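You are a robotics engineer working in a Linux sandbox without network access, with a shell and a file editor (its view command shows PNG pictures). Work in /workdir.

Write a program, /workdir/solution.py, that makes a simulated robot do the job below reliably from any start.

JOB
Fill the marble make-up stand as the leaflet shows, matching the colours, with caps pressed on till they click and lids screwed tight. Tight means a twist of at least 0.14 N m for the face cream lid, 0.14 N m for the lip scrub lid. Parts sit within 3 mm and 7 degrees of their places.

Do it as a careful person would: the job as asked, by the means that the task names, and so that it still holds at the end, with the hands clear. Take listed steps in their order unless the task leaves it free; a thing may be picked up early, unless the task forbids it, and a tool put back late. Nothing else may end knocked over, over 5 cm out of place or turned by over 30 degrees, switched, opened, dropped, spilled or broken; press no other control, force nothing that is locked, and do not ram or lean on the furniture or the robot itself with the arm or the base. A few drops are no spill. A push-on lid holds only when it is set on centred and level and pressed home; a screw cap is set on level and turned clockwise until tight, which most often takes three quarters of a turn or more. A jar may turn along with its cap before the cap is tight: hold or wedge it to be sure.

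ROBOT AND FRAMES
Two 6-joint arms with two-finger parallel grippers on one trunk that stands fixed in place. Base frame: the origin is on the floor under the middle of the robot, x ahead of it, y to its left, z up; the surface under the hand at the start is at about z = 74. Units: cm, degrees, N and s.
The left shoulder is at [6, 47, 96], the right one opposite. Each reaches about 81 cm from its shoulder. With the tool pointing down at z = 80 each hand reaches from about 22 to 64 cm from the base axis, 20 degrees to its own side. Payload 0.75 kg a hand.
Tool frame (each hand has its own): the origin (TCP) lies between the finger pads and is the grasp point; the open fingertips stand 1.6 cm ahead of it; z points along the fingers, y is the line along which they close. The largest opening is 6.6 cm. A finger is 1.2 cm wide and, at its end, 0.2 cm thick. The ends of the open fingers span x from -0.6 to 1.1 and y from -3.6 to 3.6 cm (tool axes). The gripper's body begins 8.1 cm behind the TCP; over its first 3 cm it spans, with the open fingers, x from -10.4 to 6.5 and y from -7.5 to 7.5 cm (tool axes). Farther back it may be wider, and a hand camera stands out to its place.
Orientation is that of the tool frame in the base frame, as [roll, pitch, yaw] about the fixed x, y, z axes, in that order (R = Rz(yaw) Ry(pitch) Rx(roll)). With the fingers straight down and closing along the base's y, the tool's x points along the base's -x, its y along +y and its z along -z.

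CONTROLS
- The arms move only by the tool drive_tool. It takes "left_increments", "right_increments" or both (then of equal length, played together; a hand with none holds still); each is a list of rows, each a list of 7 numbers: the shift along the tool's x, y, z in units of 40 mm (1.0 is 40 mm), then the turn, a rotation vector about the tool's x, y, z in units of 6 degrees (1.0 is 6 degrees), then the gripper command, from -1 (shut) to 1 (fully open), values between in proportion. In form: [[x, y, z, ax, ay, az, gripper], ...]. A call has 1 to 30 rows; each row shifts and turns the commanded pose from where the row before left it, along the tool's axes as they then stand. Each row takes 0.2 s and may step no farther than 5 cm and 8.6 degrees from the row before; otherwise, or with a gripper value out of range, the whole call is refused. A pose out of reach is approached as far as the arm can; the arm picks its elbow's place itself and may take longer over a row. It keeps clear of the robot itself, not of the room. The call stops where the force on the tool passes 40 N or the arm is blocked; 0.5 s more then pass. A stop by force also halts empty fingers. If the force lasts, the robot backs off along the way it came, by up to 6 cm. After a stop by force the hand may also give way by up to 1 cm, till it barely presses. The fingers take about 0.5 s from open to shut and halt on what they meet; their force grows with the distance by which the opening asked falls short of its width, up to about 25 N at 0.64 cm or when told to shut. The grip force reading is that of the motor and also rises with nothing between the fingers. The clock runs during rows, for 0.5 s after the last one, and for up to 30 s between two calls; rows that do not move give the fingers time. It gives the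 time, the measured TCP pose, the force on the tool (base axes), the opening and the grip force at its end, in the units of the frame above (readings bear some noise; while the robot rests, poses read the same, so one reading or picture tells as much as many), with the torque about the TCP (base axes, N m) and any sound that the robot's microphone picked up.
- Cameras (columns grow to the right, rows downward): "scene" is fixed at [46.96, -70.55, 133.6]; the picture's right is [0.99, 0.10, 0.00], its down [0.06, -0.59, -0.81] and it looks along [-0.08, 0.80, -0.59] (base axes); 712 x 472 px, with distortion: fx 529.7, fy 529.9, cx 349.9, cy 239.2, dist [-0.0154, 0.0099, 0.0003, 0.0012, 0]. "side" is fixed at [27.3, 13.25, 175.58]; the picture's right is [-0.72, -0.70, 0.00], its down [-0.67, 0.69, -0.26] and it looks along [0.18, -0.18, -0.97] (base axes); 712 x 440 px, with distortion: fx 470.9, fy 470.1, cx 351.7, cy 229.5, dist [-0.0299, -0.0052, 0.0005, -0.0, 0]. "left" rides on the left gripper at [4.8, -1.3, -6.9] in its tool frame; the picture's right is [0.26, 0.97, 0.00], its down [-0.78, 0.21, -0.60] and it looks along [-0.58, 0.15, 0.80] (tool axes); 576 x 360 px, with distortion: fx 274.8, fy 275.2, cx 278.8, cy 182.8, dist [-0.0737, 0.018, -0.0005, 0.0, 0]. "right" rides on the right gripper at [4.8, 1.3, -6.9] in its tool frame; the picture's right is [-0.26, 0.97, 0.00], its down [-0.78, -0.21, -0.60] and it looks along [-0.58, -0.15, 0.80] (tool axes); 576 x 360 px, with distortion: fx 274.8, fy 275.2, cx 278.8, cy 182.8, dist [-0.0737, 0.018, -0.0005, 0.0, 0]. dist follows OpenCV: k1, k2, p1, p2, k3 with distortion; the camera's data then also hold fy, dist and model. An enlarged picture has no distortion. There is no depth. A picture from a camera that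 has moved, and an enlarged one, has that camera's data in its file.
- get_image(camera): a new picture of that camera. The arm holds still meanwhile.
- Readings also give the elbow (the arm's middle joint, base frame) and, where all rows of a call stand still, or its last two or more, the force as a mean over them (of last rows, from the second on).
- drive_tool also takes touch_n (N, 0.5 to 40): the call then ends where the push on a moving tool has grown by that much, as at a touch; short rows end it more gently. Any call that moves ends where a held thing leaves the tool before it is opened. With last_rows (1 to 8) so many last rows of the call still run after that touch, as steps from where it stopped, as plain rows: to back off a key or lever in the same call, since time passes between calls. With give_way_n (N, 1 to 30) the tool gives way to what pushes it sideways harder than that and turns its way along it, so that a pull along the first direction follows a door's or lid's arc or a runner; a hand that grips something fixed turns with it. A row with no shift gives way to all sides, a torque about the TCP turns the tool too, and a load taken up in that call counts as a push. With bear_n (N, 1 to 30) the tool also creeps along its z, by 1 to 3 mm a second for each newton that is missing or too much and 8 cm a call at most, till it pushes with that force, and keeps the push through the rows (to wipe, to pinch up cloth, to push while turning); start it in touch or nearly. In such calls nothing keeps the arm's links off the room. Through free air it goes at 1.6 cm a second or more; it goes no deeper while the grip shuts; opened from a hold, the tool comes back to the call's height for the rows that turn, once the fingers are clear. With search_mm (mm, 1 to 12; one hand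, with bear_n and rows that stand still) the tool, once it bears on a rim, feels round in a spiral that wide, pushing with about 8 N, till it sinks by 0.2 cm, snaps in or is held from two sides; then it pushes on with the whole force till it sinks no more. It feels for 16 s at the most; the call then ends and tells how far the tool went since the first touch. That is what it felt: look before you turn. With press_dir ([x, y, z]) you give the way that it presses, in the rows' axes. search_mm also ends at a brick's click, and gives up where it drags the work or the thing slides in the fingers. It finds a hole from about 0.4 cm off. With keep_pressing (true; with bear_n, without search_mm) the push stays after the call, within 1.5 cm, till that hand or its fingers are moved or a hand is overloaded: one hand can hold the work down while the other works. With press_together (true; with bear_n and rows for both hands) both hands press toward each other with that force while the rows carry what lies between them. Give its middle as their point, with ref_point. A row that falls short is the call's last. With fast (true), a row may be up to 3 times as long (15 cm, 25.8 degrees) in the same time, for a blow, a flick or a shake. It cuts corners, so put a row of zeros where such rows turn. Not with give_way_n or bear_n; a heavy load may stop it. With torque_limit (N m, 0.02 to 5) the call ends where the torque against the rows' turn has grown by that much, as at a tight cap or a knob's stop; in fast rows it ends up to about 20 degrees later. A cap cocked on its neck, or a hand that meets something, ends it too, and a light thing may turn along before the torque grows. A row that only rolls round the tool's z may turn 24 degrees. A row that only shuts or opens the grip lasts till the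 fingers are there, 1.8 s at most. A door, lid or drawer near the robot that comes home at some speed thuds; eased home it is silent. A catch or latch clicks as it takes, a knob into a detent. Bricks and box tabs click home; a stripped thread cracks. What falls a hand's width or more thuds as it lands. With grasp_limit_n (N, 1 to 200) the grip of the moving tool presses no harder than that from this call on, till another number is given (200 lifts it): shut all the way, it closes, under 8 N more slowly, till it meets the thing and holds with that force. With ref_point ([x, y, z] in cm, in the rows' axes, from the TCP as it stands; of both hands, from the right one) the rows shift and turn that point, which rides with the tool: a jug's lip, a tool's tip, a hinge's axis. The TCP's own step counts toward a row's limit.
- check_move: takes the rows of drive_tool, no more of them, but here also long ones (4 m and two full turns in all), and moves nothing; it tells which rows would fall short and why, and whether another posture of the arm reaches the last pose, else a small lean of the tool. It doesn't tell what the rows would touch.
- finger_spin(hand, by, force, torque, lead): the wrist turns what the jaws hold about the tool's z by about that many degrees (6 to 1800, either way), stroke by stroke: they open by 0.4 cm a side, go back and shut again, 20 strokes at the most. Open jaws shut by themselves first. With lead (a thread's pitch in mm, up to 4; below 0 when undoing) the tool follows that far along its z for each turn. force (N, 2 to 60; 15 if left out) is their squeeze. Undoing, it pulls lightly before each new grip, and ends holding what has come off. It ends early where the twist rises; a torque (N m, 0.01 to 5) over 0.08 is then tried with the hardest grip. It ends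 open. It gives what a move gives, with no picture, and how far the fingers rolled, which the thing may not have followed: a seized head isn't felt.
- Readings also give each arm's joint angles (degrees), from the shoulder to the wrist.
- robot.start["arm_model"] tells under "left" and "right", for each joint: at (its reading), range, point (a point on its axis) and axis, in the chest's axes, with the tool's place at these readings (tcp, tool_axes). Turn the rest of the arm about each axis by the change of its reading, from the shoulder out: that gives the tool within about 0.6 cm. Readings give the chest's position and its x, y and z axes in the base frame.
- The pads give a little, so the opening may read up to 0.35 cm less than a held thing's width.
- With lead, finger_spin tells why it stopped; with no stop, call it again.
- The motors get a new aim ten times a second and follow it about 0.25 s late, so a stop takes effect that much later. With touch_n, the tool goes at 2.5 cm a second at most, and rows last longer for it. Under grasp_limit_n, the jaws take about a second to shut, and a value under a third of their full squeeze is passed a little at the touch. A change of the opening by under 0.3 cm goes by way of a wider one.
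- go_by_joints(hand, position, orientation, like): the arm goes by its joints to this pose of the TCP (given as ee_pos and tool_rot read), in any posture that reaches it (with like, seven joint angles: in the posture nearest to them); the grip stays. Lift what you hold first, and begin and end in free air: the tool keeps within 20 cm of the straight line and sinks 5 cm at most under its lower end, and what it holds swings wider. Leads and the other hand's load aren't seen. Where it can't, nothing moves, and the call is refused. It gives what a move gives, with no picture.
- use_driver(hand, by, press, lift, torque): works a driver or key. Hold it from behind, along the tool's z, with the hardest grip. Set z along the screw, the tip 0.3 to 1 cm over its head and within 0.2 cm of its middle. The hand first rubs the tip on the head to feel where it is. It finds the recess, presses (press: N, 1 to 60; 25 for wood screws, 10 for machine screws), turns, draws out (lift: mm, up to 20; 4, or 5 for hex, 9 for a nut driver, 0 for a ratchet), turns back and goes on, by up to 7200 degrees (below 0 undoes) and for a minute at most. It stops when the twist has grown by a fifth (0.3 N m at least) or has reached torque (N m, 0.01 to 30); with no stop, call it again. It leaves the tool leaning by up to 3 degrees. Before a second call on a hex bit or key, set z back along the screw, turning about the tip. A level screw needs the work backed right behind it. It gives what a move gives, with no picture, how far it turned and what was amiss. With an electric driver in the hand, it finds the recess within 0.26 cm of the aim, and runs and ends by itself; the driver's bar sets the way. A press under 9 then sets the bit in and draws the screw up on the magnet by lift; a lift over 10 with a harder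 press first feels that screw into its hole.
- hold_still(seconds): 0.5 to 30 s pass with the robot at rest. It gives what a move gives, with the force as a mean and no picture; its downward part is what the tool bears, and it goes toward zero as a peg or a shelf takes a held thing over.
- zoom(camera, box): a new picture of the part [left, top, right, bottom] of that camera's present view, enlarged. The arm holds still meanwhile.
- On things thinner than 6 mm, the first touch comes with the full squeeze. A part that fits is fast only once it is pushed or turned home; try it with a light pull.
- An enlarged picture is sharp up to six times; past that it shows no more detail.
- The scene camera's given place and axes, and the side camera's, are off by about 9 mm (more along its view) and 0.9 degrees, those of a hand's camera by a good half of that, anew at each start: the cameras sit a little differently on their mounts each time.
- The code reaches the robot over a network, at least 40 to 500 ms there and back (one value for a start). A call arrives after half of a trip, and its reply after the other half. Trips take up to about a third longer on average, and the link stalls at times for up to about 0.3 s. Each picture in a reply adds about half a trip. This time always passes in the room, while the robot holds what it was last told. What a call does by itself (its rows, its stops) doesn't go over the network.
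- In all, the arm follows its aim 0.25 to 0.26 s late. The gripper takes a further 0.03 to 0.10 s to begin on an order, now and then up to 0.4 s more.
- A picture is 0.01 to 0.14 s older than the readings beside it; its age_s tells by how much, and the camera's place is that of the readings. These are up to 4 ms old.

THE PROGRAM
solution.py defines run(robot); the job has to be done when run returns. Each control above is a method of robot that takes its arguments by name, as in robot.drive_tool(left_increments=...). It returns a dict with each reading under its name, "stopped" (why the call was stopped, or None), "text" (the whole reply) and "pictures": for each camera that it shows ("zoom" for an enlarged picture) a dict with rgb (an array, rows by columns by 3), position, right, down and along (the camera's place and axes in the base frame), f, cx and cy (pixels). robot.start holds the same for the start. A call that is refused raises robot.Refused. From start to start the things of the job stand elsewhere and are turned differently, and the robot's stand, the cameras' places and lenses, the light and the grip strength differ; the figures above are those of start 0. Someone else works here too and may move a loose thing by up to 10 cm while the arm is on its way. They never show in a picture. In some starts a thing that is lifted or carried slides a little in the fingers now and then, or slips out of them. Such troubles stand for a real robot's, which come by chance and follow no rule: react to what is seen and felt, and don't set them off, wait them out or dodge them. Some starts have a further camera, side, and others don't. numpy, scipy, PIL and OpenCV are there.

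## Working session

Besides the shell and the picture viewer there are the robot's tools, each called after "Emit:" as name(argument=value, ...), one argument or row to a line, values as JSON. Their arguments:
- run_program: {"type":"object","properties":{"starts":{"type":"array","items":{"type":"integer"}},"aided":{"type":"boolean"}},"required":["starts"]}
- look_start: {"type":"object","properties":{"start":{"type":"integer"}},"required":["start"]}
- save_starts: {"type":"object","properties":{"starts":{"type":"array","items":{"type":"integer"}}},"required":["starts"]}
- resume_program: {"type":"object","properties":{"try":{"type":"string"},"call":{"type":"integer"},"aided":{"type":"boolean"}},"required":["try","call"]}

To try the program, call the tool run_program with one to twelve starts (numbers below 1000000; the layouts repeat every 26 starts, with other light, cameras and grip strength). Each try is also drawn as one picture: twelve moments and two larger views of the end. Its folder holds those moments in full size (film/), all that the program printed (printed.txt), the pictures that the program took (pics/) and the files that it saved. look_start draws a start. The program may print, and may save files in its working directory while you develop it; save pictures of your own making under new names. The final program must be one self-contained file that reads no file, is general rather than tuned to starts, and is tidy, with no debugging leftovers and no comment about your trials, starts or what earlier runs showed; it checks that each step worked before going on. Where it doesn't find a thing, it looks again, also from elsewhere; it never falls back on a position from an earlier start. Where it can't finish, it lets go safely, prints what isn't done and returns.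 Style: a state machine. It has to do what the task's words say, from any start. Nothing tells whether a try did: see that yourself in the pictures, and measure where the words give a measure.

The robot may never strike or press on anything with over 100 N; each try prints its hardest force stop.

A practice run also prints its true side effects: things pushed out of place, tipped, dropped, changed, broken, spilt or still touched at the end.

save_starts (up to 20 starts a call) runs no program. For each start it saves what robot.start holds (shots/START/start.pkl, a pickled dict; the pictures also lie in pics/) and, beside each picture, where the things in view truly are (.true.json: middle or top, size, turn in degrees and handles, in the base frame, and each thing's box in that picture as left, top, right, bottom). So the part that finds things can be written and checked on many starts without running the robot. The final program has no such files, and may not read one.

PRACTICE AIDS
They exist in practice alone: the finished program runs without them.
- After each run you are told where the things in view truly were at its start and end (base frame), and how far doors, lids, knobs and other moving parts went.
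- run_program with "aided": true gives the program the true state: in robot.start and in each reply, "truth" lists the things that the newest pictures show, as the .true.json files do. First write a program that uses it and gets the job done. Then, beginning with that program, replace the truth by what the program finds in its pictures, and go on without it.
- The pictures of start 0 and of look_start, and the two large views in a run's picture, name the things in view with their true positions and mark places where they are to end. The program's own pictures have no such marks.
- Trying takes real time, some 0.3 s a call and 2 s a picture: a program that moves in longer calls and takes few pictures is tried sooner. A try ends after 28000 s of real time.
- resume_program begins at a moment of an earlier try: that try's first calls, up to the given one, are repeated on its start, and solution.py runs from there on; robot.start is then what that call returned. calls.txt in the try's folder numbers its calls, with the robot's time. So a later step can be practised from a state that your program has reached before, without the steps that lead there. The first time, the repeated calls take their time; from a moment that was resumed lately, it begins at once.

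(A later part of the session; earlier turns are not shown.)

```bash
        return float(np.average(marks[:, 0], weights=weights)) if weights.any() else None

    def shown(self, views, part):
        """The likeness of a part in the pose noted for it."""
        return self.likeness(views, part, part.pose, [self.clear_for(v, part, part.pose) for v in views])

    def refine(self, views, part, pose, across, upright=0.08, tipping=1e-4):
        """Fits a part's pose; the sigmas tell how far it may be off."""
        middle = part.middle(pose)

        def moved(x):
            return shifted(turned(pose, rot_vec(x[3:6]), middle), x[:3])
        items = [(v, part.shape, lambda x, v=v: part.seen_in(v, moved(x), x[6]), self.clear_for(v, part, pose))
                 for v in views]
        scale = max(v.f / norm(middle - v.pose[:3, 3]) for v in views)
        reach = int(np.clip(max(across, upright) * scale, 4, 24))
        sigma = [across, across, upright, tipping, tipping, 0.25, part.gloss()]
        return moved(fit_contours(items, sigma, (reach, reach // 2 + 1, 3)).x)

    def guesses(self, view, part, clear):
        """Poses in which a part may stand behind the patches of its colour."""
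        middles, sizes = view.blobs(part.colour, clear)
        height = part.size.height
        shares = {"lipstick": (0.25, 0.5, 0.9), "cap": (0.5, 0.9), "brush": (0.85,)}.get(part.kind, (0.6,))
        yaws = radians([0, 22, 45, 67] if part.kind == "pot" else [0])
        for middle, size in zip(middles, sizes):
            tries = []
            for share in shares:
                (point,), (area,) = view.on_level(middle, TABLE_Z + share * height)
                if self.on_free_table(point) and 0.15 * part.size.foot ** 2 < size * area < 80:
                    tries += [standing(point[0], point[1], TABLE_Z, yaw) for yaw in yaws]
            marks = [self.likeness([view], part, pose) or 0 for pose in tries]
            if tries and max(marks) > 0.3:
                yield max(marks), tries[int(np.argmax(marks))]

    def offers(self, views, parts, masks):
        """The poses in which the views may show these parts, the likeliest first."""
        offers = []
        for part in parts:
            guesses = [(m, pose, v) for v, mask in zip(views, masks) for m, pose in self.guesses(v, part, mask)]
            tried = []
            for _, pose, view in sorted(guesses, key=lambda guess: -guess[0]):
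                if len(tried) < 5 and all(norm(pose[:3, 3] - other) > 1.0 for other in tried):
                    tried.append(pose[:3, 3])
                    pose = self.refine([view], part, pose, 1.0)
                    offers.append((self.likeness(views, part, pose) or 0, part, pose))
        return sorted(offers, key=lambda offer: -offer[0])

    def apart(self, part, pose):
        return all(norm((part.middle(pose) - other.middle())[:2]) > 0.8 * (part.size.foot + other.size.foot)
                   for other in self.known(part))

    def spot(self, views):
        """Looks in the views for the parts whose places aren't known."""
        lost = [part for part in self.parts if part.pose is None]
        for mark, part, pose in self.offers(views, lost, [view.clear for view in views]):
            if mark > LIKE_ENOUGH and part.pose is None and self.apart(part, pose):
                best = [v for v in views if (self.likeness([v], part, pose) or 0) > LIKE_ENOUGH]
                self.note(part, self.refine(best, part, pose, 0.4))
                DEBUG.found(self, part, mark)

    def update(self, view, *without):
        """Notes loose parts that the view shows in new places, or no longer in their old ones; tells of any."""
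        loose = [part for part in self.known(*without) if not part.placed]
        marks = {part: self.shown([view], part) for part in loose}
        gone = [part for part in loose if marks[part] is not None and marks[part] < 0.15]
        for part in gone:
            self.note(part, None)
        unseen = [part for part in loose if marks[part] is None]
        for mark, part, pose in self.offers([view], unseen, [self.bare(view)]):
            if mark > 0.7 and self.apart(part, pose) and norm(pose[:3, 3] - part.pose[:3, 3]) > 2:
                self.note(part, pose)
                gone.append(part)
        DEBUG.updated(view, self, gone, marks)
        return bool(gone)
E
cat > src/65_sighting.py <<'E'


class Sighting:
    """A held part near its goal, seen by the holding hand's camera and by the other's.

    It measures how the part sits in the fingers, and where the stand and the part's base are."""

    def __init__(self, scene, views, part, held, base):
        self.scene, self.views, self.part, self.held, self.base = scene, views, part, held, base
        self.tool = views[0].tool
        fingers = finger_shape(views[0].opening)
        for view in views[1:]:
            view.clear = view.clear * (1 - view.cover(fingers, inverse(view.pose) @ self.tool, grow=4))
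        self.sigma = [0.15, 0.15, 0.01, 0.4, 0.05, 0.4, 0.02, 0.12, 0.05, 0.05, 0.05, 0.03, 0.03]
        self.sigma += ([0.03] * 3 + [0.0015] * 3 + [part.gloss()] * 2) * len(views)

    def stand(self, x):
        return self.scene.stand @ standing(x[0], x[1], 0, x[2])

    def slipped(self, slip):
        return frame(p=PAD) @ twist(slip) @ frame(p=-PAD) @ self.held

    def base_pose(self, x):
        seat = self.stand(x) @ inverse(self.scene.stand) @ self.base.pose
        return seat @ twist(np.r_[x[9:11], 0, x[11:13], 0])

    def items(self, k):
        """What a view shows: the stand, the held part and its base, if any."""
        scene, view, part, base = self.scene, self.views[k], self.part, self.base
        pose = self.tool @ self.held
        beside = 1 - view.cover(part.shape, inverse(view.pose) @ pose, grow=5)

        def eye(x):
            return twist(x[13 + 8 * k:19 + 8 * k]) @ inverse(view.pose)
        yield view, stand_shape(scene.colours), lambda x: eye(x) @ self.stand(x), scene.bare(view, part) * beside
        yield (view, part.shape, lambda x: squeezed(eye(x) @ self.tool @ self.slipped(x[3:9]), x[19 + 8 * k]),
               scene.clear_for(view, part, pose))
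        if base:
            yield (view, base.shape, lambda x: squeezed(eye(x) @ self.base_pose(x), x[20 + 8 * k]),
                   scene.clear_for(view, base, base.pose) * beside)

    def fit(self):
        """Fits all; tells the share of the outline that agrees for the stand, the part and the base."""
        rows = [list(self.items(k)) for k in range(len(self.views))]
        items = [item for row in rows for item in row]
        self.x = fit_contours(items, self.sigma, (14, 8, 4, 3)).x
        DEBUG.held(self, items)
        return [agreement(column, self.x) for column in zip(*rows)]

    def search(self):
        """Tries out how the part may have slid and tipped between the pads."""
        def mark(slip):
            return self.scene.likeness(self.views, self.part, self.tool @ self.slipped(slip)) or 0
        along = self.held[:3, 2]
        slips = [np.r_[along * slide + np.cross(along, (0, 1, 0)) * aside, 0, radians(tip), 0]
                 for slide in np.arange(-2.1, 1.3, 0.3) for aside in (-0.4, 0, 0.4) for tip in range(-40, 41, 8)]
        self.held = self.slipped(max(slips, key=mark))
E
python3 - <<'E'
s=open('/workdir/src/30_vision.py').read()
s=s.replace('''    def blobs(self, colour, least=8):
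        """The middles and the sizes of the patches of a colour."""
        mask = (self.maps[colour] > 0.6) & (self.clear > 0.5)''','''    def blobs(self, colour, clear):
        """The middles and the sizes of the patches of a colour."""
        mask = (self.maps[colour] > 0.6) & (clear > 0.5)''').replace('>= least)','>= 8)')
s=s.replace('''def squeezed(''','''def agreement(items, x):
    """The share of the items' outlines that lies where the parameters put it; None where little is in view."""
    count = offered = 0
    for view, shape, pose, clear in items:
        contour = view.contour(shape, pose(x), 3, clear)
        count += np.sum(np.abs(view.misfit(contour, pose(x))) < 1.5)
        offered += contour.offered
    return count / offered if offered > 20 else None


def squeezed(''')
open('/workdir/src/30_vision.py','w').write(s)
s=open('/workdir/src/55_stand.py').read().replace('view.blobs(colour)','view.blobs(colour, view.clear)');open('/workdir/src/55_stand.py','w').write(s)

s=open('/workdir/src/70_plan.py').read()
s=s.replace('''        for part in scene.parts:
            if part.pose is not None and part not in without:
                posts += self.posts_of(part)
''','''        for part in scene.known(*without):
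            posts += self.posts_of(part)
''').replace("def __init__(self, scene, without=()):","def __init__(self, scene, *without):")
a=s.index('Hold = namedtuple')
s=s[:a]+'''Hold = namedtuple("Hold", "cost tool")
# One move of a part by one hand: to its goal (halt is None), or to a halt on the way.
Leg = namedtuple("Leg", "cost arm grip pick put halt")


def grasp(grip, pose, turn, tilt):
    """The tool's pose for holding a part, turned and tilted by degrees against the part's axis."""
    R = pose[:3, :3] @ tool_axes(radians(turn), radians(tilt))
    return frame(R, apply(pose, UP * grip.height) - R @ PAD)


def lowest(part, pose):
    return apply(pose, np.vstack([piece.points for piece in part.whole]))[:, 2].min()


def lifted(part, pose, tool):
    """The tool's pose straight above, at the height for carrying."""
    return shifted(tool, UP * max(TRAVEL_Z - lowest(part, pose), 5.5))


def hold_cost(arm, obstacles, hand, tool, leeway=0.0):
    """How awkward a pose of the hand is; None where it can't be had."""
    q = arm.joints_for(tool)
    margin = joint_margin(q)
    if margin < -10 * leeway or arm.margin(shifted(tool, UP * 9)) < -8:
        return None
    floor, room = obstacles.room(apply(tool, hand[0]), hand[1])
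    if min(floor, room) < -leeway:
        return None
    tilt = lean(tool @ frame(rot_x(np.pi)))
    return 4 * np.exp(-room / 0.7) + 2.5 * np.exp(-margin / 15) + (q[3] / 1.2) ** 2 + (q[5] / 2.2) ** 2 + (tilt / 45) ** 2


def holds(arm, obstacles, part, pose):
    """For each grip and each tilt against the part's axis, the best way to hold the part in this pose."""
    best = {}
    for grip in part.size.grips:
        hand = hand_points(arm, grip.opening)
        for tilt, turn in itertools.product(TILTS, range(0, 360, grip.pitch)):
            tool = grasp(grip, pose, turn, tilt)
            cost = hold_cost(arm, obstacles, hand, tool)
            if cost is not None and ((grip, tilt) not in best or cost < best[grip, tilt].cost):
                best[grip, tilt] = Hold(cost, tool)
    return best


def best_leg(picks, puts, halt):
    legs = [Leg(pick.cost + puts[arm][key].cost, arm, key[0], pick.tool, puts[arm][key].tool, halt)
            for arm in picks for key, pick in picks[arm].items() if key in puts[arm]]
    return min(legs, key=lambda leg: leg.cost, default=None)


def halts(scene, part, count=3):
    """Poses for setting a part down within both arms' reach, with the most room around them."""
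    obstacles = Obstacles(scene, part)
    points = np.array([(x, y, TABLE_Z) for x in np.arange(33, 47, 1.5) for y in np.arange(-15, 16, 1.5)])
    room = (norm(points[:, None, :2] - obstacles.posts[:, :2], axis=2) - obstacles.posts[:, 2]).min(axis=1)
    room = np.minimum(room, (np.abs(apply(obstacles.to_stand, points)[:, :2]) - STAND_HALF).max(axis=1) + 1)
    merit = np.minimum(room, 8) - 0.2 * np.hypot(points[:, 0] - 37, points[:, 1])
    spots = []
    for k in np.argsort(-merit):
        if len(spots) < count and room[k] > 4 and all(norm(points[k] - s) > 4 for s in spots):
            spots.append(points[k])
    return [standing(*spot, yaw) for spot in spots for yaw in radians([0, 30, 60] if part.kind == "pot" else [0])]


def plan(arms, scene, part):
    """The first leg of the best way to bring a part to its goal."""
    def ways(pose, *without):
        obstacles = Obstacles(scene, part, *without)
        return {arm: holds(arm, obstacles, part, pose) for arm in arms}
    picks, puts = ways(part.pose), ways(scene.goal_of(part), part.base)
    best = best_leg(picks, puts, None)
    if best and best.cost < EASY:
        return best
    for halt in halts(scene, part):
        there = ways(halt)
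        first, second = best_leg(picks, there, halt), best_leg(there, puts, None)
        if first and second and (best is None or first.cost + second.cost + 1 < best.cost):
            best = first._replace(cost=first.cost + second.cost + 1)
    return best


def tool_for(arm, obstacles, part, grip, held, goal, near):
    """A pose of the tool, close to another, that puts the held part at its goal."""
    now = near @ held
    R = align(now[:3, 2], goal[:3, 2]) @ now[:3, :3]
    if part.kind == "pot":
        R = R @ rot_z(wrap(heading(R.T @ goal[:3, 0]), np.pi / 2))
    hand = hand_points(arm, grip.opening)
    for spin in sorted(range(-180, 180, 90 if part.kind == "pot" else 10), key=abs):
        tool = frame(R @ rot_z(radians(spin)), goal[:3, 3]) @ inverse(held)
        if hold_cost(arm, obstacles, hand, tool, leeway=0.4) is not None:
            return tool
    return None


def lookout(watcher, scene, busy, target):
    """A pose from which a hand's camera sees a point from the side, clear of the other hand."""
    column = apply(busy.pose, hand_points(busy, busy.opening)[0][::3])
    column = np.vstack([column + UP * z for z in (-8, -4, 0, 5)])
    points, needs = hand_points(watcher, WIDEST)
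    obstacles = Obstacles(scene)
    best = (np.inf, None)
    for swing, tilt, distance in itertools.product(range(-40, 61, 20), (25, 35, 45), (28, 34, 40, 48)):
        T = watcher.gaze(target, swing, tilt, distance)
        hand = apply(T, points)
        if watcher.margin(T) < 2 or hand[:, 2].min() < TRAVEL_Z + 1 or obstacles.room(hand, needs)[1] < 2:
            continue
        if norm(hand[::3, None] - column, axis=2).min() > 6:
            sight = (apply(T, watcher.mount()[:3, 3]) - target)[:2]
            cost = 3 * (sight @ (busy.pose[1, 1], -busy.pose[0, 1]) / norm(sight)) ** 2
            best = min(best, (cost + distance / 20 + abs(tilt - 35) / 30 + abs(swing - 10) / 80, T), key=lambda b: b[0])
    return best[1]


def stroke_for(arm, obstacles, part, pose):
    """The tool's pose at the start of the easiest stroke for screwing a lid on, and the stroke's degrees."""
    grip = part.size.grips[0]
    hand = hand_points(arm, grip.opening)
    upright = frame(p=pose[:3, 3])
    best = (np.inf, None, 0)
    for tilt in TILTS:
        tools = [grasp(grip, upright, turn, tilt) for turn in range(0, 360, 10)]
        costs = [hold_cost(arm, obstacles, hand, tool) for tool in tools]
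        for start, steps in itertools.product(range(36), (3, 6)):
            arc = [costs[start - k] for k in range(steps + 1)]
            if None not in arc and max(arc) + 6 / steps < best[0]:
                best = (max(arc) + 6 / steps, tools[start], 10 * steps)
    return best[1:]
'''
s=s.replace("TILTS = range(0, 61, 5)","TILTS = range(0, 61, 5)\nEASY = 7.0                          # a way that costs less than this is taken at once")
open('/workdir/src/70_plan.py','w').write(s)
E
cat > src/80_job.py <<'E'


# ------------------------------------------------------------------- the job

STEPS = ("lipstick", "cap", "pot", "lid", "brush")
TABLE_SPOTS = [(37, 4), (38, 26), (52, 27), (66, 22), (58, 41)]
# Swing, tilt and distance of the first look at something, and of the next ones.
OUTLOOKS = [(10, 5, 34), (45, 20, 30), (-30, 20, 30), (20, 35, 38)]
# Where later tries at putting a part in aim, beside its measured place.
ASIDE = [(0, 0), (0, 0), (-0.12, 0), (0.12, 0), (0, 0.12), (0, -0.12), (0, 0)]
# How far a part may stay above its seat when it is let go.
SHORT_OF_SEAT = {"lipstick": 0.7, "pot": 1.05, "lid": 0.45, "brush": 0.7}
CLICK_FORCE = 28.0
# Readings of the wrist's twist in N m: with the lid turning freely it shows the wrist's
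# friction, about 0.1; the lid is tight where it is 0.14 above that, and twice that is safe.
LID_SNUG, LID_TIGHT = 0.17, 0.42
MOST_TROUBLES = 8


class State(Enum):
    MEASURE = auto()
    CHOOSE = auto()
    SEARCH = auto()
    PICK = auto()
    CARRY = auto()
    AIM = auto()
    PUT = auto()
    TIGHTEN = auto()
    RELEASE = auto()
    CHECK = auto()
    RECOVER = auto()
    INSPECT = auto()
    FINISH = auto()


class Job:
    """The state machine: each state has a method of its name that returns the next state."""

    def __init__(self, robot):
        self.arms = [Arm(robot, side) for side in ("left", "right")]
        self.scene = Scene()
        self.part = self.leg = self.held = self.tool = None
        self.watching = False
        self.tries = self.mishaps = self.inspections = 0

    def run(self, errors):
        state = State.MEASURE
        while state:
            try:
                DEBUG.state(self, state)
                state = getattr(self, state.name.lower())()
            except errors as error:
                DEBUG.trouble(error)
                print(f"{state.name.lower()}, {self.part.name if self.part else 'start'}: {error}")
                self.mishaps += 1
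                if state is State.FINISH:
                    break
                state = State.RECOVER if self.mishaps < 60 else State.FINISH
        undone = [part.name for part in self.scene.parts if not part.placed]
        print("Not done: " + ", ".join(undone) if undone else "The stand is filled.")

    # -- helpers

    @property
    def arm(self):
        return self.leg.arm

    @property
    def watcher(self):
        return self.arms[1 - self.arms.index(self.arm)]

    def goal(self):
        return self.scene.goal_of(self.part) if self.leg.halt is None else self.leg.halt

    def entry(self):
        return self.part.size.entry if self.leg.halt is None else 0.0

    def base(self):
        return self.part.base if self.leg.halt is None else None

    def rise(self, arm):
        """Takes a hand straight up out of the way of things."""
        low = apply(arm.pose, hand_points(arm, arm.opening)[0])[:, 2].min()
        if low < TRAVEL_Z:
            arm.slide(shifted(arm.pose, UP * (TRAVEL_Z + 1 - low)))

    def rest(self, arm):
        T = frame(tool_axes(0, 0), (32, arm.sign * 46, TABLE_Z + 26))
        if norm(arm.pose[:3, 3] - T[:3, 3]) > 4:
            self.rise(arm)
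            arm.travel(T)

    def make_way(self, arm):
        self.rest(self.arms[1 - self.arms.index(arm)])
        self.rise(arm)

    def view_of(self, arm, point, outlook):
        """A picture of the surroundings of a point, in a list; none where the arm can't get there."""
        T = arm.reachable_gaze(np.asarray(point, float), *outlook)
        if T is None:
            return []
        self.make_way(arm)
        arm.grip = WIDEST
        arm.travel(T)
        return [arm.look()]

    def table_views(self, arm, outlook):
        return [v for x, y in TABLE_SPOTS for v in self.view_of(arm, (x, y * arm.sign, TABLE_Z), outlook)]

    def calibrate(self, arm):
        """Measures an arm's errors against its fingers and the stand; returns the views of the stand."""
        scene = self.scene
        for target, swing in itertools.product(((52, 5), (50, 15), (50, -5), (42, 5)), (25, 0)):
            gauge, views = Gauge(arm), []
            arm.travel(arm.reachable_gaze(np.array([*target, TABLE_Z + STAND_HEIGHT]), swing, 12, 38))
            for width in (2.2, WIDEST):
                arm.open_to(width)
                views.append(arm.look())
            if gauge.add_fingers(views):
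                arm.register(views[1])
                if gauge.add_first(views[1], scene.colours):
                    break
        else:
            raise Trouble("the stand isn't to be seen")
        for swing, tilt, distance, roll, aside in MEASURING_VIEWS:
            target = apply(gauge.stand(gauge.x), (-aside * arm.sign, -1, STAND_HEIGHT))
            T = arm.reachable_gaze(target, swing, tilt, distance, roll)
            if T is not None:
                arm.travel(T)
                gauge.add(arm.look())
        if len(gauge.views) < 6:
            raise Trouble("too few pictures of the stand agree")
        gauge.refit()
        if scene.stand is None:
            scene.stand = gauge.stand(gauge.x)
        arm.base = scene.stand @ inverse(gauge.stand(gauge.x)) @ arm.base
        for view in gauge.views:
            arm.register(view)
        return gauge.views

    def verify(self, view):
        """Makes sure that the part to be picked and its neighbours are where they were; refines its pose."""
        scene, part = self.scene, self.part
        pose = scene.refine([view], part, part.pose, 0.6)
        mark = scene.likeness([view], part, pose, [scene.clear_for(view, part, pose)])
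        DEBUG.seen(view, part, pose, mark)
        if mark is not None and mark < 0.4:
            scene.note(part, None)
            raise Trouble("it is no longer there")
        if mark is not None:
            part.pose = pose

    def sight(self):
        """Measures how the part sits in the hand and where it is to go."""
        scene, part, arm, watcher = self.scene, self.part, self.arm, self.watcher
        if not arm.holds_something():
            raise Trouble("it has slipped out")
        low, high = self.goal()[:3, 3] + UP * self.entry(), apply(arm.pose @ self.held, UP * 2)
        views = [arm.look()]
        if self.watching:
            views.append(watcher.look(watcher.box_around((low + high) / 2, max(7, norm(high - low) / 2 + 3))))
        sighting = Sighting(scene, views, part, self.held, self.base())
        shares = sighting.fit()
        if self.leg.halt is None and (shares[0] or 0) < 0.45 and self.watching:
            if not scene.find_stand(watcher.look()):
                raise Trouble("the stand isn't to be seen")
            shares = sighting.fit()
        if (shares[1] or 0) < 0.55:
            sighting.search()
            shares = sighting.fit()
        if (shares[1] or 0) < 0.3:
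            raise Trouble("it can't be made out in the fingers")
        self.held = sighting.slipped(sighting.x[3:9])
        if self.leg.halt is None:
            pose = part.base and sighting.base_pose(sighting.x)
            scene.move_stand(sighting.stand(sighting.x))
            if part.base:
                part.base.pose = pose
        self.tool = self.pose_for_putting(self.tool)

    def pose_for_putting(self, near):
        obstacles = Obstacles(self.scene, self.part, self.base())
        tool = tool_for(self.arm, obstacles, self.part, self.leg.grip, self.held, self.goal(), near)
        if tool is None:
            raise Trouble("it sits too askew in the fingers")
        return tool

    def seat_of(self, part, views):
        """The pose in which the views show a part in or just over its place, and whether it is seated."""
        scene, goal = self.scene, self.scene.goal_of(part)
        masks = [scene.clear_for(view, part, goal) for view in views]
        poses = [shifted(goal, UP * z) for z in np.arange(0, part.size.entry + 0.2, 0.3)]
        pose = max(poses, key=lambda pose: scene.likeness(views, part, pose, masks) or 0)
        pose = scene.refine(views, part, pose, 0.1, 0.3, 0.05)
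        mark = scene.likeness(views, part, pose, masks)
        off = untwist(inverse(goal) @ pose)
        DEBUG.seat(views, part, pose, mark, off)
        if (mark or 0) < 0.45:
            return None, False
        return pose, norm(off[:2]) < 0.3 and off[2] < 0.25 and lean(pose) < 6

    # -- states

    def measure(self):
        scene, stand_views, table_views = self.scene, [], []
        for arm in self.arms:
            self.make_way(arm)
            stand_views += self.calibrate(arm)
            scene.colours = read_labels(stand_views, scene.stand)
            table_views += self.table_views(arm, OUTLOOKS[0])
        scene.find_leaflet(stand_views + table_views)
        scene.spot(table_views)
        return State.CHOOSE

    def choose(self):
        scene = self.scene
        self.leg = self.held = None
        for part in scene.parts:
            if part.pose is None and part.searches < len(OUTLOOKS):
                self.part = part
                return State.SEARCH
        for kind in STEPS:
            ready = [part for part in scene.known() if part.kind == kind and not part.placed
                     and part.troubles < MOST_TROUBLES and (part.base is None or part.base.placed)]
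            options = []
            for part in sorted(ready, key=lambda part: part is not self.part):
                leg = plan(self.arms, scene, part)
                options += [(leg, part)] if leg else []
                if leg and leg.cost < EASY + 2:
                    break
            if options:
                self.leg, self.part = min(options, key=lambda option: option[0].cost)
                return State.PICK
        return State.INSPECT

    def search(self):
        scene, part = self.scene, self.part
        outlook = OUTLOOKS[part.searches]
        part.searches += 1
        arms = sorted(self.arms, key=lambda arm: -arm.sign * part.last[1])
        scene.spot(self.view_of(arms[0], part.last, outlook))
        for arm in arms:
            if part.pose is None:
                scene.spot(self.table_views(arm, outlook))
        if part.pose is not None:
            part.searches = 0
        return State.CHOOSE

    def pick(self):
        scene, part, arm, grip = self.scene, self.part, self.arm, self.leg.grip
        planned = part.pose

        def tool():
            change = part.pose @ inverse(planned)
            if part.kind == "pot" or lean(planned) > 20:
                return change @ self.leg.pick
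            return shifted(self.leg.pick, part.pose[:3, 3] - planned[:3, 3])
        self.make_way(arm)
        arm.grip = grip.opening
        above = lifted(part, planned, tool())
        arm.travel(shifted(above, -3 * above[:3, 2]))
        view = arm.look()
        self.verify(view)
        if scene.update(view, part):
            raise Trouble("things around it have been moved")
        arm.slide(lifted(part, part.pose, tool()))
        top = apply(part.pose, np.vstack([piece.points for piece in part.shape]))[:, 2].max()
        arm.slide(shifted(tool(), UP * (top + 2.3 - apply(tool(), PAD)[2])))
        self.verify(arm.look())
        if not arm.lower(tool(), PAD, 0.05):
            scene.note(part, None)
            raise Trouble("the fingers meet something")
        arm.centre(tool(), PAD, 0.12, -0.1)
        self.verify(arm.look())
        arm.open_to(grip.width + 0.2)
        arm.open_to(0)
        DEBUG.hand(self, "shut")
        self.held = inverse(arm.pose) @ part.pose
        self.held[1, 3] -= apply(self.held, UP * grip.height)[1]
        scene.note(part, None)
        if not -0.7 < arm.opening - grip.width < 0.3:
            self.held = None
            raise Trouble("the fingers haven't got it")
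        arm.slide(lifted(part, arm.pose @ self.held, arm.pose))
        return State.CARRY

    def carry(self):
        arm, goal = self.arm, self.goal()
        self.watching = False
        self.rest(self.watcher)
        self.tool = self.pose_for_putting(self.leg.put)
        arm.travel(lifted(self.part, goal, self.tool))
        post = lookout(self.watcher, self.scene, arm, goal[:3, 3] + UP * (self.entry() + 2))
        if post is not None:
            self.watcher.grip = WIDEST
            self.watcher.travel(post)
            self.watching = True
        self.sight()
        self.tries = 0
        return State.AIM

    def aim(self):
        self.arm.slide(shifted(self.tool, UP * (self.entry() + 2.2)))
        self.sight()
        return State.PUT

    def put(self):
        part, arm, entry, foot = self.part, self.arm, self.entry(), self.held[:3, 3]
        tool = shifted(self.tool, (*ASIDE[self.tries], 0))
        if arm.offset(tool, foot)[2] < entry + 1.2 or norm(arm.offset(tool, foot)[:2]) > 1:
            arm.slide(shifted(tool, UP * (entry + 2.2)))
        arm.heard = ""
        arm.lower(tool, foot, entry + 0.35)
        if self.leg.halt is None:
            arm.centre(tool, foot, 0.07, entry + 0.1)
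        DEBUG.hand(self, "gate")
        arm.lower(tool, foot, entry - 0.3)
        arm.lower(tool, foot, -0.6, slack=0.1)
        short = arm.offset(tool, foot)[2]
        DEBUG.hand(self, "down")
        if self.leg.halt is not None:
            done = short < 0.35
        elif part.kind == "cap":
            while short < 0.6 and arm.push < CLICK_FORCE and not arm.clicked() and arm.offset(tool, foot)[2] > -0.5:
                arm.nudge(tool, foot, 0.3, slack=0.05)
            DEBUG.hand(self, "pressed")
            done = arm.clicked()
        else:
            done = short < SHORT_OF_SEAT[part.kind]
        arm.ease_off()
        if done:
            return State.TIGHTEN if part.kind == "lid" and self.leg.halt is None else State.RELEASE
        self.tries += 1
        if self.tries == len(ASIDE):
            raise Trouble("it doesn't go in")
        arm.slide(shifted(arm.pose, UP * (entry + 3.5 - short)))
        return State.AIM

    def tighten(self):
        part, arm, grip, goal = self.part, self.arm, self.leg.grip, self.goal()
        start, stroke = stroke_for(arm, Obstacles(self.scene, part, part.base), part, shifted(goal, UP * 0.15))
        if start is None:
            raise Trouble("there is no room for turning it")
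        left = next((a for a in (30, 20, 10) if arm.margin(turned(arm.pose, rot_z(radians(-a)), goal[:3, 3])) > 0), 0)
        total = 0
        while arm.roll_torque < LID_TIGHT and total < 1100:
            if left <= 0:
                arm.open_to(grip.opening)
                arm.slide(shifted(arm.pose, UP * 1.2))
                arm.swing(goal[:3, 3], np.degrees(wrap(heading(start[:, 1]) - heading(arm.pose[:, 1]))))
                arm.lower(start, PAD, 0.05)
                arm.centre(start, PAD, 0.08, -0.1)
                arm.open_to(0)
                left = stroke
                if abs(arm.opening - grip.width) > 0.5:
                    raise Trouble("the fingers haven't got it")
            step = min(left, 3 if arm.roll_torque > LID_SNUG else 10)
            arm.swing(goal[:3, 3], -step)
            left, total = left - step, total + step
            DEBUG.turn(self, total)
        if arm.roll_torque < LID_TIGHT:
            raise Trouble("it doesn't get tight")
        arm.swing(goal[:3, 3], 1.5)
        return State.RELEASE

    def release(self):
        arm, pose = self.arm, self.goal()
        arm.open_to(self.leg.grip.opening)
        self.held = None
        self.scene.note(self.part, pose, placed=self.leg.halt is None)
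        arm.slide(lifted(self.part, pose, arm.pose))
        DEBUG.hand(self, "away")
        return State.CHECK if self.leg.halt is None else State.CHOOSE

    def check(self):
        scene, part, watcher = self.scene, self.part, self.watcher
        pose, seated = None, False
        if self.watching:
            pose, seated = self.seat_of(part, [watcher.look(watcher.box_around(part.middle(), 7))])
        if not seated:
            views = [v for arm in self.arms for v in self.view_of(arm, part.middle(), (20, 30, 24))]
            pose, seated = self.seat_of(part, views)
        if not seated:
            scene.note(part, pose)
            raise Trouble("it isn't seated")
        return State.CHOOSE

    def recover(self):
        scene, part = self.scene, self.part
        if scene.leaflet is None:
            return State.MEASURE if self.mishaps < 3 else State.FINISH
        if part:
            part.troubles += 1
        if self.held is not None and self.arm.holds_something():
            arm = self.arm
            arm.ease_off()
            arm.slide(lifted(part, arm.pose @ self.held, arm.pose))
            for halt in halts(scene, part):
                near = grasp(self.leg.grip, halt, np.degrees(arm.bearing(halt[:3, 3]) - heading(halt[:, 0])), 20)
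                self.leg = self.leg._replace(halt=halt, put=near)
                if tool_for(arm, Obstacles(scene, part), part, self.leg.grip, self.held, halt, near) is not None:
                    return State.CARRY
        if self.leg:
            if self.held is not None:
                part.last = self.arm.pose[:3, 3] * (1, 1, 0) + UP * TABLE_Z
            self.arm.open_to(self.leg.grip.opening)
            self.rise(self.arm)
        return State.CHOOSE

    def inspect(self):
        scene = self.scene
        self.part = None
        self.inspections += 1
        middle = apply(scene.stand, UP * STAND_HEIGHT)
        views = [v for arm in self.arms for swing in (0, 35) for v in self.view_of(arm, middle, (swing, 25, 30))]
        amiss = False
        for part in scene.parts:
            mark = scene.shown(views, part) if part.placed else None
            DEBUG.say("final", part.name, mark)
            if mark is not None and mark < 0.3:
                scene.note(part, None)
                amiss = True
        return State.CHOOSE if amiss and self.inspections < 3 else State.FINISH

    def finish(self):
        for arm in self.arms:
            if arm.grip == 0:
                arm.open_to(arm.opening + 1.2)
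        for arm in self.arms:
            self.rest(arm)


def run(robot):
    Job(robot).run((Trouble, robot.Refused, ValueError))
E
python3 - <<'E'
s=open('/workdir/src/50_arm.py').read()
s+='''
    def clicked(self):
        return "snap" in self.heard or "click" in self.heard
'''
open('/workdir/src/50_arm.py','w').write(s)
s=open('/workdir/src/60_scene.py').read()
s=s.replace("""        self.pose = self.base = None
""","""        self.pose = self.base = None
        self.last = np.array([45.0, 0.0, TABLE_Z])
""").replace("""        part.pose, part.placed = pose, placed
""","""        part.pose, part.placed = pose, placed
        if pose is not None:
            part.last = pose[:3, 3]
""")
open('/workdir/src/60_scene.py','w').write(s)
E
cat > exp/debug.py <<'E'
import pickle,time,traceback
np.set_printoptions(precision=1,suppress=True,linewidth=170)
class Debug:
    def __init__(s): s.n=0;s.job=None;s.T={};s.t0=time.time()
    def tname(s,p):
        pre={'teal':'face cream','yellow':'lip scrub'}
        return 'powder brush' if p.kind=='brush' else f'{pre[p.colour]} {p.kind}' if p.colour in pre else f'{p.colour} lipstick'+(' cap' if p.kind=='cap' else '')
    def reply(s): return max((a.reply for a in s.job.arms),key=lambda r:r['time_s'])
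    def truth(s,name):
        t=[t for t in s.reply().get('truth') or [] if t['name']==name];return t[0] if t else None
    def say(s,*a): print('   ',*a)
    def rel(s,part):
        t=s.truth(s.tname(part))
        return f"TRUE {t['centre']} foot {t['foot_top_z'][0]} tilt {t['tilt']} yaw {t['yaw']}" if t else ''
    def state(s,job,state):
        s.job=job;L=job.leg
        if state.name=='PICK': print(f"== t={s.reply()['time_s']} real={time.time()-s.t0:.0f} PICK {job.part.name} at {job.part.pose[:3,3]} {L.arm.side} cost {L.cost:.1f} tilt {lean(L.pick@frame(rot_x(np.pi))):.0f} grip {L.grip.height} halt {None if L.halt is None else (L.halt[:3,3],round(lean(L.halt)))}")
        elif state.name in('SEARCH','RECOVER','INSPECT','FINISH'): print('==',s.reply()['time_s'],state.name,job.part and job.part.name,job.part and s.rel(job.part))
    def trouble(s,e):
        if not isinstance(e,Trouble): print(traceback.format_exc())
        print('!!',s.reply().get('heard',''),end=' ')
    def hand(s,job,tag):
        a=job.arm;r=a.reply;o=a.offset(job.tool,job.held[:3,3])*10 if tag in('gate','down','pressed') else ''
        print('   ',tag,o,'op',a.opening,'push',a.push,s.rel(job.part),a.heard)
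    def turn(s,job,total):
        t=s.truth(s.tname(job.part));a=job.arm
        if a.roll_torque>.17 or total%120==0: print('    turn',total,'tw %.2f'%a.roll_torque,(t['foot_top_z'][0],t['yaw'],t['tilt']) if t else '',a.reply.get('heard',''))
    def draw(s,v,shape,T,im,col=(0,255,0)):
        for p in shape:
            P=apply(T,p.points)
            if P[:,2].min()<.5: continue
            uv,h=v.outline(P); cv2.polylines(im,[np.round(np.clip(uv[h],-1e4,1e4)*16).astype(np.int32)],True,col,1,cv2.LINE_AA,4)
    def image(s,v): return np.clip(v.rgb*1.25,0,255).astype(np.uint8).copy()
    def save(s,ims,tag):
        s.n+=1;h=min(i.shape[0] for i in ims);cv2.imwrite(f'd{s.n:03d}_{tag}.jpg'.replace(' ','_'),np.hstack([i[:h][::-1,::-1] for i in ims])[...,::-1]);return f'd{s.n}'
    def seen(s,v,part,pose,mark):
        im=s.image(v);s.draw(v,part.shape,part.seen_in(v,pose),im)
        print('    seen',mark and round(mark,2),(pose-part.pose)[:3,3]*10,s.save([im],'seen_'+part.name))
    def seat(s,views,part,pose,mark,off):
        ims=[s.image(v) for v in views]
        for v,im in zip(views,ims): s.draw(v,part.shape,part.seen_in(v,pose),im)
        print('    seat',mark and round(mark,2),off[:3]*10,'lean %.1f'%lean(pose),s.save(ims,'seat_'+part.name))
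    def found(s,scene,part,mark):
        t=s.truth(s.tname(part));e=norm(part.middle()-t['centre']) if t else -1
        if s.job.part or e>.3 or mark<.6: print('    found',part.name,'%.2f'%mark,part.middle(),'lean %.0f'%lean(part.pose),'err %.2f'%e,s.rel(part))
    def updated(s,v,scene,gone,marks):
        low={p.name:round(m,2) for p,m in marks.items() if m is not None and m<.4}
        if gone or low:
            im=s.image(v)
            for p in scene.known(): s.draw(v,p.shape,p.seen_in(v,p.pose),im)
            print('    update gone',[(p.name,s.rel(p)) for p in gone],low,s.save([im],'update'))
    def held(s,S,items):
        ims=[s.image(v) for v in S.views];sh=[];x=S.x
        for v,shape,pose,clear in items:
            im=ims[S.views.index(v)];s.draw(v,shape,pose(x),im);c=v.contour(shape,pose(x),3,clear);sh.append(f'{(np.abs(v.misfit(c,pose(x)))<1.5).sum()}/{c.offered}')
            for p in c.found: cv2.circle(im,tuple(np.round(p).astype(int)),1,(255,0,255),-1)
        P=S.tool@S.slipped(x[3:9]);t=s.truth(s.tname(S.part));St=s.truth('marble make-up stand');e=''
        if t and St: e=f"err {(S.part.middle(P)-t['centre']-(S.stand(x)[:3,3]+UP*1.5-St['centre']))*10} truetilt {t['tilt']}"
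        print('    held stand',x[:2]*10,'slip',x[3:6]*10,np.degrees(x[6:9]),*(['base',x[9:11]*10,np.degrees(x[11:13])] if S.base else []),*sh,'lean %.1f'%lean(P),e,s.save(ims,'held_'+S.part.name))
DEBUG=Debug()
_run=run
def run(robot):
    try: _run(robot)
    finally: print(' '*2500)
E
cat > build.sh <<'E'
#!/bin/bash
cd /workdir
if [ "$1" = final ]; then cat src/*.py | grep -v 'DEBUG\.' > solution.py; else cat src/*.py exp/debug.py "$@" > solution.py; fi
python3 -m py_compile solution.py && wc -l solution.py
E
chmod +x build.sh; ./build.sh; python3 -m pyflakes solution.py 2>&1 | head; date
```

```text
1824 solution.py
python3.13: No module named pyflakes
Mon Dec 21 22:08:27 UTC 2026
```

Emit:
run_program(
  starts=[1],
  aided=true,
)

```text
start 1: the program ran to its end; ended at 2116 s after 1396 calls; force stops 0; side effects: none; picture: runs/015_start1/film.png
truly, at the start (base frame, cm): marble make-up stand middle [53.4, 6.4, 75.5], turned -96.0 degrees; red lipstick middle [50.3, 24.2, 77.2], turned -84.0 degrees; orange lipstick middle [36.5, 36.0, 77.2], turned -80.0 degrees; pink lipstick middle [46.5, 26.6, 77.2], turned -94.0 degrees; purple lipstick middle [55.5, 27.8, 77.2], turned -111.0 degrees; brown lipstick middle [36.0, 30.4, 77.2], turned -90.0 degrees; face cream pot middle [59.5, -18.3, 75.8], turned -85.0 degrees; lip scrub pot middle [61.2, 27.6, 75.8], turned -71.0 degrees; powder brush middle [65.3, -16.4, 78.1], turned -78.0 degrees; red lipstick cap middle [54.7, -22.4, 75.9], turned -97.0 degrees; orange lipstick cap middle [41.4, -15.6, 75.9], turned -62.0 degrees; pink lipstick cap middle [36.4, -17.2, 75.9], turned -85.0 degrees; purple lipstick cap middle [42.1, -22.3, 75.9], turned -70.0 degrees; brown lipstick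 cap middle [48.4, -15.7, 75.9], turned -84.0 degrees; face cream lid middle [61.6, 40.0, 74.7], turned -87.0 degrees; lip scrub lid middle [57.8, -30.6, 74.7], turned -89.0 degrees
truly, at the end (base frame, cm): marble make-up stand middle [53.5, 6.4, 75.5], turned -96.0 degrees; red lipstick middle [58.5, 15.9, 78.6], turned -72.0 degrees; orange lipstick middle [58.0, 10.9, 78.6], turned -51.0 degrees; pink lipstick middle [57.4, 5.9, 78.6], turned -145.0 degrees; purple lipstick middle [56.9, 1.0, 78.6], turned 142.0 degrees; brown lipstick middle [56.4, -4.0, 78.6], turned -139.0 degrees; face cream pot middle [51.1, 14.2, 77.6], turned -8.0 degrees; lip scrub pot middle [49.5, -0.7, 77.6], turned -7.0 degrees; powder brush middle [50.2, 6.7, 79.5], turned -50.0 degrees; red lipstick cap middle [58.5, 15.9, 80.6], turned -71.0 degrees; orange lipstick cap middle [58.0, 10.9, 80.6], turned -53.0 degrees; pink lipstick cap middle [57.4, 5.9, 80.6], turned -21.0 degrees; purple lipstick cap middle [56.9, 1.0, 80.6], turned -127.0 degrees; brown lipstick cap middle [56.4, -4.0, 80.6], turned -111.0 degrees; face cream lid middle [51.1, 14.2, 79.4], turned 164.0 degrees; lip scrub lid middle [49.5, -0.7, 79.4], turned 168.0 degrees
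```

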